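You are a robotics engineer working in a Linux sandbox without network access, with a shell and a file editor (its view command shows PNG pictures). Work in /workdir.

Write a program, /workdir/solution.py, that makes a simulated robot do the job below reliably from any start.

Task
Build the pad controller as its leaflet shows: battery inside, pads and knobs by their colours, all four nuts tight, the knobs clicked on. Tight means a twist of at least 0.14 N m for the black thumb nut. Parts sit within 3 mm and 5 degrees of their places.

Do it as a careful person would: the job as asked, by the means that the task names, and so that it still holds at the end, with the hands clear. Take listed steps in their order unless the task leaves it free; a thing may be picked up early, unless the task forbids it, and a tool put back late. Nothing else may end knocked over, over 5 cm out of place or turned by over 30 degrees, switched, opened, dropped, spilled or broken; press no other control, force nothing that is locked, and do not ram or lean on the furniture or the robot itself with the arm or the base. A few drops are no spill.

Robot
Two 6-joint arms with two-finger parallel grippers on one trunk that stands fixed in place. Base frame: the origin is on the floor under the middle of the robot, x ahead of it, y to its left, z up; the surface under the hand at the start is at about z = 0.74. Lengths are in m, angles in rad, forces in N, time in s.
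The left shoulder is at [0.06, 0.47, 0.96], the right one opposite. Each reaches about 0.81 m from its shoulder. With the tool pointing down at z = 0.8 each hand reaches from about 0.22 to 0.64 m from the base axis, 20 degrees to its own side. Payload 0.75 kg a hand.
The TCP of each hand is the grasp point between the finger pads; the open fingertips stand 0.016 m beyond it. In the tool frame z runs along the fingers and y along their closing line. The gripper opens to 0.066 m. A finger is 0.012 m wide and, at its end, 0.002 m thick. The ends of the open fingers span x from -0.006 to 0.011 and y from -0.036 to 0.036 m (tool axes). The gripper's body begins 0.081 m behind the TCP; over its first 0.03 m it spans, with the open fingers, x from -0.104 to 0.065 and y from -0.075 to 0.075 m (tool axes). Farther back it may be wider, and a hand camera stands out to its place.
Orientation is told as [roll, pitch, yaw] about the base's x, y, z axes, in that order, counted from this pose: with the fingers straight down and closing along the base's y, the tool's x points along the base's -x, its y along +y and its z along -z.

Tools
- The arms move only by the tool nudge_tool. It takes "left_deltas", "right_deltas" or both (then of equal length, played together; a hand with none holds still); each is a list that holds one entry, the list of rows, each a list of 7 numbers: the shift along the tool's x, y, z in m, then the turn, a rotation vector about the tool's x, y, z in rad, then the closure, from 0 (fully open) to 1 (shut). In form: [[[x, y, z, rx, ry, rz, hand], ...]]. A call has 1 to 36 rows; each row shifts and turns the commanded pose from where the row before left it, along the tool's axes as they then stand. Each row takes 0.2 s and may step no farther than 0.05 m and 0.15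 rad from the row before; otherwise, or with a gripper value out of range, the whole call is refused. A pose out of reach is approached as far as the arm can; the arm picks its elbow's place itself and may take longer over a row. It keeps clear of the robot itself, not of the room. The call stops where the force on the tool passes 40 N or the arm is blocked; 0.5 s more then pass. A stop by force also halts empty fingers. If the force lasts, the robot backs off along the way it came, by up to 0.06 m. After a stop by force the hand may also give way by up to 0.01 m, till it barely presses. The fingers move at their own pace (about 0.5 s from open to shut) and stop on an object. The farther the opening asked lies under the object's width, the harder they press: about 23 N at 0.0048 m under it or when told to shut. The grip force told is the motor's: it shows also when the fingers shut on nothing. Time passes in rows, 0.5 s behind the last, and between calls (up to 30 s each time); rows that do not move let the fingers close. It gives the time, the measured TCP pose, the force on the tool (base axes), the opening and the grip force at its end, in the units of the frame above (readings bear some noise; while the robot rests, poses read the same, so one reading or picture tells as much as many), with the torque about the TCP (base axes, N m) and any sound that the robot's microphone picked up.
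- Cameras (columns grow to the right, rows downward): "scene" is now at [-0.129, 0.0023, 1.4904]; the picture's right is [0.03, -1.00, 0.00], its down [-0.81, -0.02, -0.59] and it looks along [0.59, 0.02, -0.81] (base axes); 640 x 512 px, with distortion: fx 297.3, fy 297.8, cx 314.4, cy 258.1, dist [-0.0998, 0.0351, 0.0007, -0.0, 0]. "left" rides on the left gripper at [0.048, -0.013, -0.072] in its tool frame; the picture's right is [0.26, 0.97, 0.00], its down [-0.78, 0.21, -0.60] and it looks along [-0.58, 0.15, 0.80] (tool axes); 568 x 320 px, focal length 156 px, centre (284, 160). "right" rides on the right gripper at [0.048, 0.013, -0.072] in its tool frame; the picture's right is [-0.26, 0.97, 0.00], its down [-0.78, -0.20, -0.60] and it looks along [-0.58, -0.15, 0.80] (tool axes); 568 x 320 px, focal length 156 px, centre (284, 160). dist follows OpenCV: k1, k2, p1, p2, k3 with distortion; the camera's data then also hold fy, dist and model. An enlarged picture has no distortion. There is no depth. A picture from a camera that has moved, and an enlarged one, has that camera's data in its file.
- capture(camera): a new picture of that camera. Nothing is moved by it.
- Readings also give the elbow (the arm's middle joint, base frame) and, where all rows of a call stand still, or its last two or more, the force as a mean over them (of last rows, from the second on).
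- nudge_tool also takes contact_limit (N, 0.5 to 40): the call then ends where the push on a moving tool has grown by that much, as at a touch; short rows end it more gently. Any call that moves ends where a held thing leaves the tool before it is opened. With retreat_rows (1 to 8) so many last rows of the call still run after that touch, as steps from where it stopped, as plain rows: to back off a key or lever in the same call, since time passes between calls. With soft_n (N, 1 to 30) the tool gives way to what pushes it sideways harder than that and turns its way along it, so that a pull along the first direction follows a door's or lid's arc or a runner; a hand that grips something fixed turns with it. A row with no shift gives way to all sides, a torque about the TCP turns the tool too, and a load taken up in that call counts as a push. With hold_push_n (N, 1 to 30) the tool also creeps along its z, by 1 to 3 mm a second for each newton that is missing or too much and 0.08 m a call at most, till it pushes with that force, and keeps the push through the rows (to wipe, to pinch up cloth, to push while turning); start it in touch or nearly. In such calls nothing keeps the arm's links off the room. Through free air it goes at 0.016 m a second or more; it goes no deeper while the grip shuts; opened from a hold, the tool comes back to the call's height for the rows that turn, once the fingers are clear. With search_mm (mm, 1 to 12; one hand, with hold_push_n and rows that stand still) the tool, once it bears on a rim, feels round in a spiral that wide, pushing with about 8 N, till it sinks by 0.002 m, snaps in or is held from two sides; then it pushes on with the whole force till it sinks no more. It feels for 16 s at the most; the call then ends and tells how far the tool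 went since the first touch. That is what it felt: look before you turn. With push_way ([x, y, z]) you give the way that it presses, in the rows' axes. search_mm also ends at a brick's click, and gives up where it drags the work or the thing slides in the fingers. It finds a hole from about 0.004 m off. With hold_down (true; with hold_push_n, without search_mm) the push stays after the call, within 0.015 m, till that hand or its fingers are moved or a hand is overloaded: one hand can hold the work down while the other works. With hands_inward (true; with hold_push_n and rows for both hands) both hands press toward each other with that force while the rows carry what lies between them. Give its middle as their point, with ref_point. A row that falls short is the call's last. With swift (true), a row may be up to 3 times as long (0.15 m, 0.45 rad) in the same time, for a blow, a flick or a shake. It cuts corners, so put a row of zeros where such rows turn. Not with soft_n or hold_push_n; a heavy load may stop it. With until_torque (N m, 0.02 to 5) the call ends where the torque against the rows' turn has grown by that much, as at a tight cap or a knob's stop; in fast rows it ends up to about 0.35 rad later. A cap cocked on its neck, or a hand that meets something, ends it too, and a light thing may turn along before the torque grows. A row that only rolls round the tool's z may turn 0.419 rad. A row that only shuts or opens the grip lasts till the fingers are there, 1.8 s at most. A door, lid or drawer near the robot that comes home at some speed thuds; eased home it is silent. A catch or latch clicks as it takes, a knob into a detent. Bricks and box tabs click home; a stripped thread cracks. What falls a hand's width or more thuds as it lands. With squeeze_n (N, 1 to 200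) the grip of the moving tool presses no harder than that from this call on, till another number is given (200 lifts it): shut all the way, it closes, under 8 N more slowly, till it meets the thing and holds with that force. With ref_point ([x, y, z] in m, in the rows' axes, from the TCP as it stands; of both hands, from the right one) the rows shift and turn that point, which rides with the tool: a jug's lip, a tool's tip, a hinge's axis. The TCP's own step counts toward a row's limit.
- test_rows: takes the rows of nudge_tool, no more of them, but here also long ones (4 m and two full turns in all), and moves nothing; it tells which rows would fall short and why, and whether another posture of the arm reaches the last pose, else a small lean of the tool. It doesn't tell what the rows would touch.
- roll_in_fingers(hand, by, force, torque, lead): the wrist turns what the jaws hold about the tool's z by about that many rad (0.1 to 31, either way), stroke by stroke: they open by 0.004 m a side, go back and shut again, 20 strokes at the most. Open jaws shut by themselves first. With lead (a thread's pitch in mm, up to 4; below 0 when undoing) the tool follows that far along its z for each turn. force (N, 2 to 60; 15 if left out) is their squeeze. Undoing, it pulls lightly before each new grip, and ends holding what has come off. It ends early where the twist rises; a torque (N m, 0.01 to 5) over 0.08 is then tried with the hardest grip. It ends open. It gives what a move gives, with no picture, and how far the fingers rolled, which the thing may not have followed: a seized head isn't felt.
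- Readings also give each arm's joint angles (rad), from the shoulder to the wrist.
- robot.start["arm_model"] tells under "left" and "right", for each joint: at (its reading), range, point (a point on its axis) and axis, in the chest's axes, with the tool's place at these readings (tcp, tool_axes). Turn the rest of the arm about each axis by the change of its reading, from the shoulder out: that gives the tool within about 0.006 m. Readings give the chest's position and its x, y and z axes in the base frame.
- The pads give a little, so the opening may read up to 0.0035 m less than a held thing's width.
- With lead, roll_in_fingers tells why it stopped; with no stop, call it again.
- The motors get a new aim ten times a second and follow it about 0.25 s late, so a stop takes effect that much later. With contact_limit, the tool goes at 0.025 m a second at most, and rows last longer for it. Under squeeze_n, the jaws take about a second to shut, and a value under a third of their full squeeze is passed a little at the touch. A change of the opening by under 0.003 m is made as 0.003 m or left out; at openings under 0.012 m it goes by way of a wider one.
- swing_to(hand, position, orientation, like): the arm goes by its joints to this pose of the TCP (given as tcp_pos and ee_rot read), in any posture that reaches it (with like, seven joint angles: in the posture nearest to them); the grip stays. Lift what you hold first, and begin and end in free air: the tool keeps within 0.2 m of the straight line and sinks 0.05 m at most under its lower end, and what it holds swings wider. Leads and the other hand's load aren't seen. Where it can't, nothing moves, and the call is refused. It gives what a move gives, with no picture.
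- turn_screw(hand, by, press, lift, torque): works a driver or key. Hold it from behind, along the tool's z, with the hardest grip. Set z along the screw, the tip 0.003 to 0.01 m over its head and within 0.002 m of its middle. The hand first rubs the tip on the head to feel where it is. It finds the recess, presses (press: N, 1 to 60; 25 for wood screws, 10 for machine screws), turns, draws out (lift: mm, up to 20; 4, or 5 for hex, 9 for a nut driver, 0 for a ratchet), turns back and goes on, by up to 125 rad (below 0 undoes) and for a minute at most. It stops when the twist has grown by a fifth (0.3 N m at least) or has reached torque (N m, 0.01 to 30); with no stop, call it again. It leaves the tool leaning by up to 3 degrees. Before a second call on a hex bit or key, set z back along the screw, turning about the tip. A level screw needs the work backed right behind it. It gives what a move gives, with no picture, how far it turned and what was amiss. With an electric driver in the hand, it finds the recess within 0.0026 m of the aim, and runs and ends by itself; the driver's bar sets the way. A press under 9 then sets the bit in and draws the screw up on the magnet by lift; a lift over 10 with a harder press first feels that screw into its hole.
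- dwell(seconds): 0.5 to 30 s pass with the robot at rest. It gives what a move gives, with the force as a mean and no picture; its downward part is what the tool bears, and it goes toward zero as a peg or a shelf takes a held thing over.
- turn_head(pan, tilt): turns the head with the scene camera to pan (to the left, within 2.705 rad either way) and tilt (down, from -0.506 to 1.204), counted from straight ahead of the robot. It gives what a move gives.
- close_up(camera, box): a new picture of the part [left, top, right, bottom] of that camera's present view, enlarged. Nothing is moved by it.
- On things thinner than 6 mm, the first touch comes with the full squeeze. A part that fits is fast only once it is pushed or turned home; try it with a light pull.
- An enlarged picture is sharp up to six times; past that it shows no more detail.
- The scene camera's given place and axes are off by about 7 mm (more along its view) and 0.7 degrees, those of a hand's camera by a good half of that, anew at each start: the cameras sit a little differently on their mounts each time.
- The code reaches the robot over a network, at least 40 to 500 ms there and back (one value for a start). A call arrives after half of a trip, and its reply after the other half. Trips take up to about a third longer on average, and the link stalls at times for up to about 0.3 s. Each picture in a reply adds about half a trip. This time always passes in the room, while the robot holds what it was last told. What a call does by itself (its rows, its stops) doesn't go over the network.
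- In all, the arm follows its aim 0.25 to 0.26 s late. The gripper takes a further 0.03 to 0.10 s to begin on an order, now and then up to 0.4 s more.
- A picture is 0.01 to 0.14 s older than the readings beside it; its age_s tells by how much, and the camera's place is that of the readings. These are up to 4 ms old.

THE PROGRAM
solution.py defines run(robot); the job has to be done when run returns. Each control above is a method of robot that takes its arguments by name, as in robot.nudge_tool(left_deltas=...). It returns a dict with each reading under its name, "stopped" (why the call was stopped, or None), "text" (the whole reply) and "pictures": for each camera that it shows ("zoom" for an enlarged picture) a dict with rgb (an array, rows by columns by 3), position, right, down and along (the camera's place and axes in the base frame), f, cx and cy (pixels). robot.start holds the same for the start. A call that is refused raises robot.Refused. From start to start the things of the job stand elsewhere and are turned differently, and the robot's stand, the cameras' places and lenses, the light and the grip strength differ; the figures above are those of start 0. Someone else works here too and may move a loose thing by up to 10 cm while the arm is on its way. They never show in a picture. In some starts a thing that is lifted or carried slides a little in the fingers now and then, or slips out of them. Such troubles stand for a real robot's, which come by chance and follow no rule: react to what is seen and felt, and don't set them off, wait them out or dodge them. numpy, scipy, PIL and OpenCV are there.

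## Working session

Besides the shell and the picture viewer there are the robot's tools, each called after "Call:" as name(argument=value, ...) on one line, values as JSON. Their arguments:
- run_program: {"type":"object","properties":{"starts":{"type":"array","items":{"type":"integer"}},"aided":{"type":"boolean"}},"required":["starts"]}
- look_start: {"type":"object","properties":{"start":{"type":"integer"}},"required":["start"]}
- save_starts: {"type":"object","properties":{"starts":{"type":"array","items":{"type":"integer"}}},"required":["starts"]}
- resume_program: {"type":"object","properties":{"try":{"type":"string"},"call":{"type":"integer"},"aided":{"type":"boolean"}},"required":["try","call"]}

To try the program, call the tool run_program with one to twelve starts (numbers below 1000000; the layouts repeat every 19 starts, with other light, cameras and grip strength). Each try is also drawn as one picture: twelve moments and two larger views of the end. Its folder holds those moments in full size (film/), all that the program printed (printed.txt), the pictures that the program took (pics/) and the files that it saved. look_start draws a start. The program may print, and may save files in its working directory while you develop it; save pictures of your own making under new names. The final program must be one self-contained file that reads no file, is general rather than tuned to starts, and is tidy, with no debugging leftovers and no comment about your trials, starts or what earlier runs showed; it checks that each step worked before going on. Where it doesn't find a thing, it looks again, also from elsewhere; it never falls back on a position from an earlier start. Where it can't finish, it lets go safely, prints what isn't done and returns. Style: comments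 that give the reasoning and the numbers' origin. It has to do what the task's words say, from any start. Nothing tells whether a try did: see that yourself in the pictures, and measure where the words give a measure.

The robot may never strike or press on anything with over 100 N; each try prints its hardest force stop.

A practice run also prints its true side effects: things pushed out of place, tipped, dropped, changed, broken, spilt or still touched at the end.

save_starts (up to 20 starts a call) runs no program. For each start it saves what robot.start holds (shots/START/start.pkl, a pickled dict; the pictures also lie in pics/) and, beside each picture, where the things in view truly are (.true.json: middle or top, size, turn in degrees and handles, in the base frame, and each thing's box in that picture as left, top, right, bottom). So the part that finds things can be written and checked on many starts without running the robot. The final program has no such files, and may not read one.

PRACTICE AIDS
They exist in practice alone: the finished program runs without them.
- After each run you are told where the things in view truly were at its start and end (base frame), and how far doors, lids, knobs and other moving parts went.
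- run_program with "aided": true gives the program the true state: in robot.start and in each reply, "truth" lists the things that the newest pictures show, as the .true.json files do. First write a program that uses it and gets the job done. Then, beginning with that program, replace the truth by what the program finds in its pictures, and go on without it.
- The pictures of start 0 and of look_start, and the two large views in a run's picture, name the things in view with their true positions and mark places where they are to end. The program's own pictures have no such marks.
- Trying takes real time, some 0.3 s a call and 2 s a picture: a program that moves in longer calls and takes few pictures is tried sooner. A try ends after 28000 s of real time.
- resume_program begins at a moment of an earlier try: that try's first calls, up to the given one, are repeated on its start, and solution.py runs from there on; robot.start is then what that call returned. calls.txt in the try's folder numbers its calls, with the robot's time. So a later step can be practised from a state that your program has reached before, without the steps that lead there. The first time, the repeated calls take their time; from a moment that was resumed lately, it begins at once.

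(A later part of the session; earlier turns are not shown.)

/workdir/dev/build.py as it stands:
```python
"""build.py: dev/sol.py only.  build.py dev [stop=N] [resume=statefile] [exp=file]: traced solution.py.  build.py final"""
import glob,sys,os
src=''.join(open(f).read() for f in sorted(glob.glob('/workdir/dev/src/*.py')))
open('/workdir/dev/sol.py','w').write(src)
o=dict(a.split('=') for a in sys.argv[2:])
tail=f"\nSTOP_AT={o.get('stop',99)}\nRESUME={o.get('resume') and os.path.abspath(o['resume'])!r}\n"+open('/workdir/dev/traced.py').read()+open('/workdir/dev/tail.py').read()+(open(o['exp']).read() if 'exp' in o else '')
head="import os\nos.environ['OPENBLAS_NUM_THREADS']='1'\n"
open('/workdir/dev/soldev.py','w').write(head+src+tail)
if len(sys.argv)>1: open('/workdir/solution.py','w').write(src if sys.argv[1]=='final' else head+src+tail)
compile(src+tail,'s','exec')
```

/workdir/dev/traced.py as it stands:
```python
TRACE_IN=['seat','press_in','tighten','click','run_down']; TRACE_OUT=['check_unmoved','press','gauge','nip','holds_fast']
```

Call:
run_program(starts=[51,62,75,79,59,64], aided=true)

```text
start 51: the program ran to its end; ended at 306 s after 244 calls; force stops 0; side effects: none; picture: runs/031_start51/film.png
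truly, at the start (base frame, m): pad controller case middle [0.583, 0.031, 0.765], turned 90.0 degrees; block battery middle [0.397, 0.059, 0.748], turned -142.0 degrees; green circuit board middle [0.637, 0.282, 0.769], turned -142.0 degrees; red drum pad middle [0.386, 0.158, 0.747], turned -104.0 degrees; yellow drum pad middle [0.335, -0.01, 0.747], turned -72.0 degrees; green drum pad middle [0.335, 0.327, 0.747], turned -107.0 degrees; blue drum pad middle [0.396, 0.209, 0.747], turned 159.0 degrees; blue drum pad middle [0.336, 0.154, 0.747], turned -5.0 degrees; red drum pad middle [0.333, 0.226, 0.747], turned -23.0 degrees; yellow drum pad middle [0.449, 0.289, 0.747], turned -109.0 degrees; green drum pad middle [0.402, -0.004, 0.747], turned -151.0 degrees; white face plate middle [0.601, -0.278, 0.759], turned -95.0 degrees; black thumb nut middle [0.472, -0.028, 0.747], turned 166.0 degrees; black thumb nut middle [0.392, -0.125, 0.747], turned -151.0 degrees; black thumb nut middle [0.297, -0.096, 0.747], turned -167.0 degrees; black thumb nut middle [0.482, -0.252, 0.747], turned -28.0 degrees
truly, at the end (base frame, m): pad controller case middle [0.337, 0.01, 0.765], turned 90.0 degrees; block battery middle [0.338, 0.009, 0.756], turned 90.0 degrees; green circuit board middle [0.637, 0.282, 0.769], turned -142.0 degrees; red drum pad middle [0.386, 0.158, 0.747], turned -104.0 degrees; yellow drum pad middle [0.457, -0.149, 0.747], turned -90.0 degrees; green drum pad middle [0.335, 0.327, 0.747], turned -107.0 degrees; blue drum pad middle [0.396, 0.209, 0.747], turned 159.0 degrees; blue drum pad middle [0.336, 0.154, 0.747], turned -5.0 degrees; red drum pad middle [0.333, 0.226, 0.747], turned -23.0 degrees; yellow drum pad middle [0.449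, 0.289, 0.747], turned -109.0 degrees; green drum pad middle [0.458, 0.168, 0.747], turned -91.0 degrees; white face plate middle [0.601, -0.278, 0.759], turned -95.0 degrees; black thumb nut middle [0.472, -0.028, 0.747], turned 166.0 degrees; black thumb nut middle [0.392, -0.125, 0.747], turned -151.0 degrees; black thumb nut middle [0.4, -0.188, 0.747], turned 163.0 degrees; black thumb nut middle [0.482, -0.252, 0.747], turned -28.0 degrees
calls 244 pics 72 real 283 cpu 22

start 62: the program ran to its end; ended at 422 s after 302 calls; force stops 0; side effects: none; picture: runs/031_start62/film.png
truly, at the start (base frame, m): pad controller case middle [0.565, 0.09, 0.765], turned 97.0 degrees; block battery middle [0.303, 0.082, 0.748], turned -126.0 degrees; green circuit board middle [0.343, 0.38, 0.761], turned -106.0 degrees; red drum pad middle [0.372, 0.18, 0.747], turned 108.0 degrees; yellow drum pad middle [0.306, 0.156, 0.747], turned 147.0 degrees; green drum pad middle [0.387, 0.279, 0.747], turned 129.0 degrees; blue drum pad middle [0.446, 0.215, 0.747], turned 43.0 degrees; blue drum pad middle [0.324, 0.222, 0.747], turned -169.0 degrees; red drum pad middle [0.425, 0.372, 0.747], turned -114.0 degrees; yellow drum pad middle [0.328, 0.275, 0.748], turned -146.0 degrees; green drum pad middle [0.444, 0.088, 0.747], turned 38.0 degrees; white face plate middle [0.558, -0.164, 0.759], turned -91.0 degrees; black thumb nut middle [0.42, -0.04, 0.747], turned 160.0 degrees; black thumb nut middle [0.399, 0.024, 0.747], turned -111.0 degrees; black thumb nut middle [0.416, -0.174, 0.747], turned 51.0 degrees; black thumb nut middle [0.339, -0.232, 0.747], turned 106.0 degrees
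truly, at the end (base frame, m): pad controller case middle [0.351, -0.041, 0.765], turned 90.0 degrees; block battery middle [0.351, -0.041, 0.755], turned 90.0 degrees; green circuit board middle [0.343, 0.38, 0.761], turned -106.0 degrees; red drum pad middle [0.372, 0.18, 0.747], turned 108.0 degrees; yellow drum pad middle [0.306, 0.156, 0.747], turned 147.0 degrees; green drum pad middle [0.387, 0.279, 0.747], turned 129.0 degrees; blue drum pad middle [0.446, 0.215, 0.747], turned 43.0 degrees; blue drum pad middle [0.324, 0.222, 0.747], turned -169.0 degrees; red drum pad middle [0.425, 0.372, 0.747], turned -114.0 degrees; yellow drum pad middle [0.328, 0.275, 0.748], turned -146.0 degrees; green drum pad middle [0.459, 0.277, 0.747], turned 60.0 degrees; white face plate middle [0.558, -0.164, 0.759], turned -91.0 degrees; black thumb nut middle [0.378, -0.3, 0.747], turned -170.0 degrees; black thumb nut middle [0.438, -0.357, 0.747], turned 160.0 degrees; black thumb nut middle [0.416, -0.174, 0.747], turned 51.0 degrees; black thumb nut middle [0.339, -0.232, 0.747], turned 106.0 degrees
calls 302 pics 82 real 383 cpu 22

start 75: the program ran to its end; ended at 380 s after 279 calls; force stops 0; side effects: none; picture: runs/031_start75/film.png
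truly, at the start (base frame, m): pad controller case middle [0.557, -0.021, 0.765], turned -87.0 degrees; block battery middle [0.377, 0.027, 0.748], turned 166.0 degrees; green circuit board middle [0.506, 0.275, 0.768], turned 12.0 degrees; red drum pad middle [0.47, 0.141, 0.747], turned 93.0 degrees; yellow drum pad middle [0.38, 0.097, 0.747], turned 101.0 degrees; green drum pad middle [0.297, 0.308, 0.747], turned -108.0 degrees; blue drum pad middle [0.339, 0.242, 0.747], turned 30.0 degrees; blue drum pad middle [0.296, 0.162, 0.747], turned -80.0 degrees; red drum pad middle [0.29, 0.247, 0.747], turned 81.0 degrees; yellow drum pad middle [0.353, 0.336, 0.747], turned 12.0 degrees; green drum pad middle [0.439, 0.062, 0.747], turned -178.0 degrees; white face plate middle [0.553, -0.253, 0.759], turned -94.0 degrees; black thumb nut middle [0.41, -0.019, 0.747], turned 102.0 degrees; black thumb nut middle [0.397, -0.148, 0.747], turned -139.0 degrees; black thumb nut middle [0.385, -0.192, 0.747], turned -84.0 degrees; black thumb nut middle [0.377, -0.276, 0.747], turned -48.0 degrees
truly, at the end (base frame, m): pad controller case middle [0.349, 0.007, 0.765], turned -90.0 degrees; block battery middle [0.348, 0.006, 0.755], turned -90.0 degrees; green circuit board middle [0.506, 0.275, 0.768], turned 12.0 degrees; red drum pad middle [0.47, 0.141, 0.747], turned 93.0 degrees; yellow drum pad middle [0.422, 0.157, 0.747], turned 150.0 degrees; green drum pad middle [0.297, 0.308, 0.747], turned -108.0 degrees; blue drum pad middle [0.339, 0.242, 0.747], turned 30.0 degrees; blue drum pad middle [0.296, 0.162, 0.747], turned -80.0 degrees; red drum pad middle [0.29, 0.247, 0.747], turned 81.0 degrees; yellow drum pad middle [0.353, 0.336, 0.747],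 turned 12.0 degrees; green drum pad middle [0.362, 0.178, 0.747], turned -180.0 degrees; white face plate middle [0.553, -0.253, 0.759], turned -94.0 degrees; black thumb nut middle [0.325, -0.201, 0.747], turned 162.0 degrees; black thumb nut middle [0.397, -0.148, 0.747], turned -139.0 degrees; black thumb nut middle [0.385, -0.192, 0.747], turned -84.0 degrees; black thumb nut middle [0.377, -0.276, 0.747], turned -48.0 degrees
calls 279 pics 78 real 352 cpu 24

start 79: the program ran to its end; ended at 528 s after 338 calls; force stops 0; side effects: none; picture: runs/031_start79/film.png
truly, at the start (base frame, m): pad controller case middle [0.615, 0.136, 0.765], turned -96.0 degrees; block battery middle [0.392, 0.111, 0.748], turned 138.0 degrees; green circuit board middle [0.553, 0.393, 0.768], turned -56.0 degrees; red drum pad middle [0.374, 0.297, 0.747], turned -64.0 degrees; yellow drum pad middle [0.467, 0.144, 0.747], turned -143.0 degrees; green drum pad middle [0.445, 0.442, 0.747], turned -77.0 degrees; blue drum pad middle [0.448, 0.295, 0.747], turned -103.0 degrees; blue drum pad middle [0.387, 0.407, 0.747], turned 117.0 degrees; red drum pad middle [0.395, 0.349, 0.747], turned 33.0 degrees; green drum pad middle [0.409, 0.208, 0.747], turned -65.0 degrees; white face plate middle [0.617, -0.116, 0.759], turned -89.0 degrees; black thumb nut middle [0.489, 0.005, 0.747], turned -5.0 degrees; black thumb nut middle [0.473, 0.074, 0.747], turned 107.0 degrees; black thumb nut middle [0.434, -0.076, 0.747], turned -129.0 degrees; black thumb nut middle [0.475, -0.252, 0.747], turned -31.0 degrees; small orange knob middle [0.386, -0.029, 0.748], turned -133.0 degrees
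truly, at the end (base frame, m): pad controller case middle [0.381, -0.058, 0.765], turned 90.0 degrees; block battery middle [0.381, -0.059, 0.755], turned 90.0 degrees; green circuit board middle [0.553, 0.393, 0.768], turned -56.0 degrees; red drum pad middle [0.374, 0.297, 0.747], turned -64.0 degrees; yellow drum pad middle [0.467, 0.144, 0.747], turned -143.0 degrees; green drum pad middle [0.445, 0.442, 0.747], turned -77.0 degrees; blue drum pad middle [0.448, 0.295, 0.747], turned -103.0 degrees; blue drum pad middle [0.387, 0.407, 0.747], turned 117.0 degrees; red drum pad middle [0.395, 0.349, 0.747], turned 33.0 degrees; green drum pad middle [0.409, 0.208, 0.747], turned -65.0 degrees; white face plate middle [0.617, -0.116, 0.759], turned -89.0 degrees; black thumb nut middle [0.425, -0.257, 0.747], turned -95.0 degrees; black thumb nut middle [0.473, 0.074, 0.747], turned 107.0 degrees; black thumb nut middle [0.523, -0.259, 0.747], turned -161.0 degrees; black thumb nut middle [0.475, -0.252, 0.747], turned -31.0 degrees; small orange knob middle [0.483, -0.318, 0.748], turned -162.0 degrees
calls 338 pics 88 real 473 cpu 33

start 59: the program ran to its end; ended at 342 s after 297 calls; force stops 0; side effects: none; picture: runs/031_start59/film.png
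truly, at the start (base frame, m): pad controller case middle [0.531, 0.023, 0.765], turned 73.0 degrees; block battery middle [0.309, 0.036, 0.748], turned -98.0 degrees; green circuit board middle [0.463, 0.356, 0.76], turned 117.0 degrees; red drum pad middle [0.404, 0.192, 0.747], turned -116.0 degrees; yellow drum pad middle [0.39, 0.032, 0.747], turned -129.0 degrees; green drum pad middle [0.288, 0.33, 0.747], turned -66.0 degrees; blue drum pad middle [0.388, 0.255, 0.747], turned -103.0 degrees; blue drum pad middle [0.317, 0.13, 0.747], turned -166.0 degrees; red drum pad middle [0.302, 0.216, 0.747], turned 90.0 degrees; yellow drum pad middle [0.376, 0.326, 0.747], turned -82.0 degrees; green drum pad middle [0.395, 0.089, 0.747], turned -109.0 degrees; white face plate middle [0.629, -0.233, 0.759], turned -98.0 degrees; black thumb nut middle [0.387, -0.122, 0.747], turned -79.0 degrees; black thumb nut middle [0.327, -0.051, 0.747], turned 159.0 degrees; black thumb nut middle [0.421, -0.23, 0.747], turned -115.0 degrees; black thumb nut middle [0.456, -0.303, 0.747], turned 37.0 degrees
truly, at the end (base frame, m): pad controller case middle [0.352, -0.024, 0.765], turned 90.0 degrees; block battery middle [0.352, -0.023, 0.755], turned 90.0 degrees; green circuit board middle [0.463, 0.356, 0.76], turned 117.0 degrees; red drum pad middle [0.404, 0.192, 0.747], turned -116.0 degrees; yellow drum pad middle [0.432, 0.134, 0.747], turned -120.0 degrees; green drum pad middle [0.288, 0.33, 0.747], turned -66.0 degrees; blue drum pad middle [0.388, 0.255, 0.747], turned -103.0 degrees; blue drum pad middle [0.317, 0.13, 0.747], turned -166.0 degrees; red drum pad middle [0.302, 0.216, 0.747], turned 90.0 degrees; yellow drum pad middle [0.376, 0.326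, 0.747], turned -82.0 degrees; green drum pad middle [0.371, 0.136, 0.747], turned -90.0 degrees; white face plate middle [0.629, -0.233, 0.759], turned -98.0 degrees; black thumb nut middle [0.535, -0.136, 0.747], turned -76.0 degrees; black thumb nut middle [0.31, -0.244, 0.747], turned 159.0 degrees; black thumb nut middle [0.421, -0.23, 0.747], turned -115.0 degrees; black thumb nut middle [0.456, -0.303, 0.747], turned 37.0 degrees
calls 297 pics 80 real 334 cpu 26

start 64: the program ran to its end; ended at 434 s after 304 calls; force stops 0; side effects: none; picture: runs/031_start64/film.png
truly, at the start (base frame, m): pad controller case middle [0.563, -0.101, 0.765], turned 90.0 degrees; block battery middle [0.4, -0.072, 0.748], turned -173.0 degrees; green circuit board middle [0.525, 0.221, 0.765], turned -13.0 degrees; red drum pad middle [0.441, 0.073, 0.747], turned -177.0 degrees; yellow drum pad middle [0.388, 0.016, 0.747], turned -80.0 degrees; green drum pad middle [0.373, 0.09, 0.747], turned 38.0 degrees; blue drum pad middle [0.368, 0.162, 0.747], turned -69.0 degrees; blue drum pad middle [0.315, -0.021, 0.747], turned 6.0 degrees; red drum pad middle [0.306, 0.217, 0.747], turned 14.0 degrees; green drum pad middle [0.454, 0.024, 0.747], turned 72.0 degrees; white face plate middle [0.595, -0.358, 0.759], turned -86.0 degrees; black thumb nut middle [0.411, -0.158, 0.747], turned -3.0 degrees; black thumb nut middle [0.382, -0.23, 0.747], turned 48.0 degrees; black thumb nut middle [0.393, -0.31, 0.747], turned -57.0 degrees; black thumb nut middle [0.485, -0.409, 0.747], turned 62.0 degrees; small orange knob middle [0.323, -0.077, 0.748], turned 37.0 degrees
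truly, at the end (base frame, m): pad controller case middle [0.356, 0.005, 0.765], turned 89.0 degrees; block battery middle [0.356, 0.004, 0.755], turned 89.0 degrees; green circuit board middle [0.525, 0.221, 0.765], turned -13.0 degrees; red drum pad middle [0.376, 0.232, 0.747], turned 179.0 degrees; yellow drum pad middle [0.449, -0.247, 0.747], turned -120.0 degrees; green drum pad middle [0.47, -0.325, 0.747], turned -90.0 degrees; blue drum pad middle [0.368, 0.162, 0.747], turned -69.0 degrees; blue drum pad middle [0.294, 0.155, 0.747], turned -1.0 degrees; red drum pad middle [0.306, 0.217, 0.747], turned 14.0 degrees; green drum pad middle [0.31, -0.326, 0.747], turned -151.0 degrees; white face plate middle [0.595, -0.358, 0.759], turned -86.0 degrees; black thumb nut middle [0.411, -0.158, 0.747], turned -3.0 degrees; black thumb nut middle [0.382, -0.23, 0.747], turned 48.0 degrees; black thumb nut middle [0.393, -0.31, 0.747], turned -57.0 degrees; black thumb nut middle [0.485, -0.409, 0.747], turned 62.0 degrees; small orange knob middle [0.331, -0.185, 0.748], turned 36.0 degrees
calls 304 pics 82 real 390 cpu 22
```

```bash
cd /workdir && python dev/judge.py runs/031_start* 2>&1 | cut -c1-200 | tail -20; for d in runs/031_start*; do echo $d; grep -n -i "press\|Trouble" $d/trace.txt | cut -c1-160 | tail -5; done
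```

```text
runs/031_start51
211: 207    268 > press_in slot battery [0. 0.]
222: 221    282   press left (339.5 6.3 38.4 y-89.8 t0.1) 16 25 33 = -0.06  [12 calls] 
229: 233    294   press left (339.4 28.3 38.4 y-89.8 t0.1) 16 25 33 = 0.15  [11 calls] 
runs/031_start59
258: 256    301 > press_in slot battery [0. 0.]
269: 270    315   press right (340.5 -35.5 39.8 y-90.1 t0.1) 16 25 33 = 0.01  [12 calls] 
276: 286    329   press right (340.5 -13.5 39.8 y-90.1 t0.1) 16 25 33 = 0.63  [15 calls] 
runs/031_start62
271: 261    369 > press_in slot battery [0. 0.]
281: 276    394   press right (352.3 -50.0 39.4 y89.7 t0.0) 16 25 33 = -0.00  [12 calls] 
288: 291    409   press right (352.5 -28.0 39.4 y89.7 t0.0) 16 25 33 = -0.09  [14 calls] 
runs/031_start64
261: 263    384 > press_in slot battery [0. 0.]
272: 281    409   press right (364.3 1.3 39.6 y89.9 t9.8) 16 25 33 = 0.20  [16 calls] 
279: 293    422   press right (364.3 23.3 39.5 y89.9 t9.8) 16 25 33 = 0.11  [11 calls] 
runs/031_start75
259: 239    325 > press_in slot battery [0. 0.]
270: 253    351   press left (348.8 22.9 40.3 y89.7 t0.1) 16 25 33 = 0.18  [11 calls] 
277: 268    366   press left (348.6 0.9 40.3 y89.7 t0.1) 16 25 33 = 0.09  [14 calls] 
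runs/031_start79
290: 299    466 > press_in slot battery [0. 0.]
301: 313    494   press right (377.1 -74.5 40.0 y-90.3 t0.2) 16 25 33 = -0.13  [11 calls] 
308: 326    509   press right (377.2 -52.5 39.9 y-90.3 t0.2) 16 25 33 = -0.33  [12 calls] 
```

```bash
cd /workdir && cat dev/judge.py | head -40
```

```text
"""judge.py RUN..: true end poses relative to the case (aided runs), worst per kind: mm / tilt / turn"""
import sys,glob; sys.path.insert(0,'/workdir/dev')
from tools import *
import sol
for d in sorted(sum((glob.glob(f'/workdir/runs/{r}_start*') for r in sys.argv[1:]),[])):
    T=[x[3]['truth'] for x in load(d) if x[3].get('truth')]; out=[]
    for name,z in (('battery',755.6),('board',778.6),('pad',777.1),('plate',777.9),('nut',786.4),('knob',787.9)):
        t=next((t for t in T[::-1] if any(x['name'].endswith(name) for x in t) and any(x['name'].endswith('case') for x in t)),None)
        if not t: continue
        c=next(x for x in t if x['name'].endswith('case')); R=sol.rot_z(c['yaw']*sol.DEG); w=[]
        for x in t:
            if x['name'].endswith(name):
                p=(np.array(x['centre'])-[*c['centre'][:2],z/1e3])@R*1e3
                e=min((p-[*s.at[:2,3]*1e3,0] for s in sol.leaflet() if s.kind.name==name and (name not in('pad','knob') or s.kind.colour in x['name'])),key=np.linalg.norm)
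                per={'pad':90,'nut':1e-3,'knob':1e-3}.get(name,360)
                w.append((np.linalg.norm(e),x['tilt'],abs((x['yaw']-c['yaw']+per/2)%per-per/2),e[2]))
        w=np.max(w,0); out.append(f'{name[:4]} {w[0]:.1f}/{w[1]:.0f}/{w[2]:.0f}'+(f' dz{w[3]:.1f}' if name=='battery' else ''))
    print(d.split('/')[-1],'  '.join(out))
```

```bash
cd /workdir && python dev/judge.py 031 2>&1 | cut -c1-200 | tail -8
```

```text
031_start51 batt 1.5/0/0 dz0.4  boar 405.1/10/128  pad 271.9/0/23  plat 391.1/0/175  nut 200.2/0/0
031_start59 batt 1.2/0/0 dz-0.6  boar 396.3/6/27  pad 333.8/0/30  plat 347.5/0/172  nut 202.3/0/0
031_start62 batt 0.6/0/0 dz-0.6  boar 421.4/6/164  pad 433.2/0/43  plat 241.5/0/179  nut 235.1/0/0
031_start64 batt 1.2/0/0 dz-0.6  boar 274.6/12/102  pad 368.0/0/30  plat 435.0/0/175  nut 337.3/0/0  knob 140.2/0/0
031_start75 batt 1.5/0/0 dz-0.6  boar 310.8/9/102  pad 324.9/0/30  plat 331.0/0/4  nut 203.1/0/0
031_start79 batt 1.2/0/0 dz-0.6  boar 482.8/3/146  pad 447.6/0/37  plat 243.8/0/179  nut 147.8/0/0  knob 253.0/0/0
```

```bash
cd /workdir && python dev/build.py final && wc solution.py && python -c "import solution"
```

```text
  2281  14229 114158 solution.py
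```

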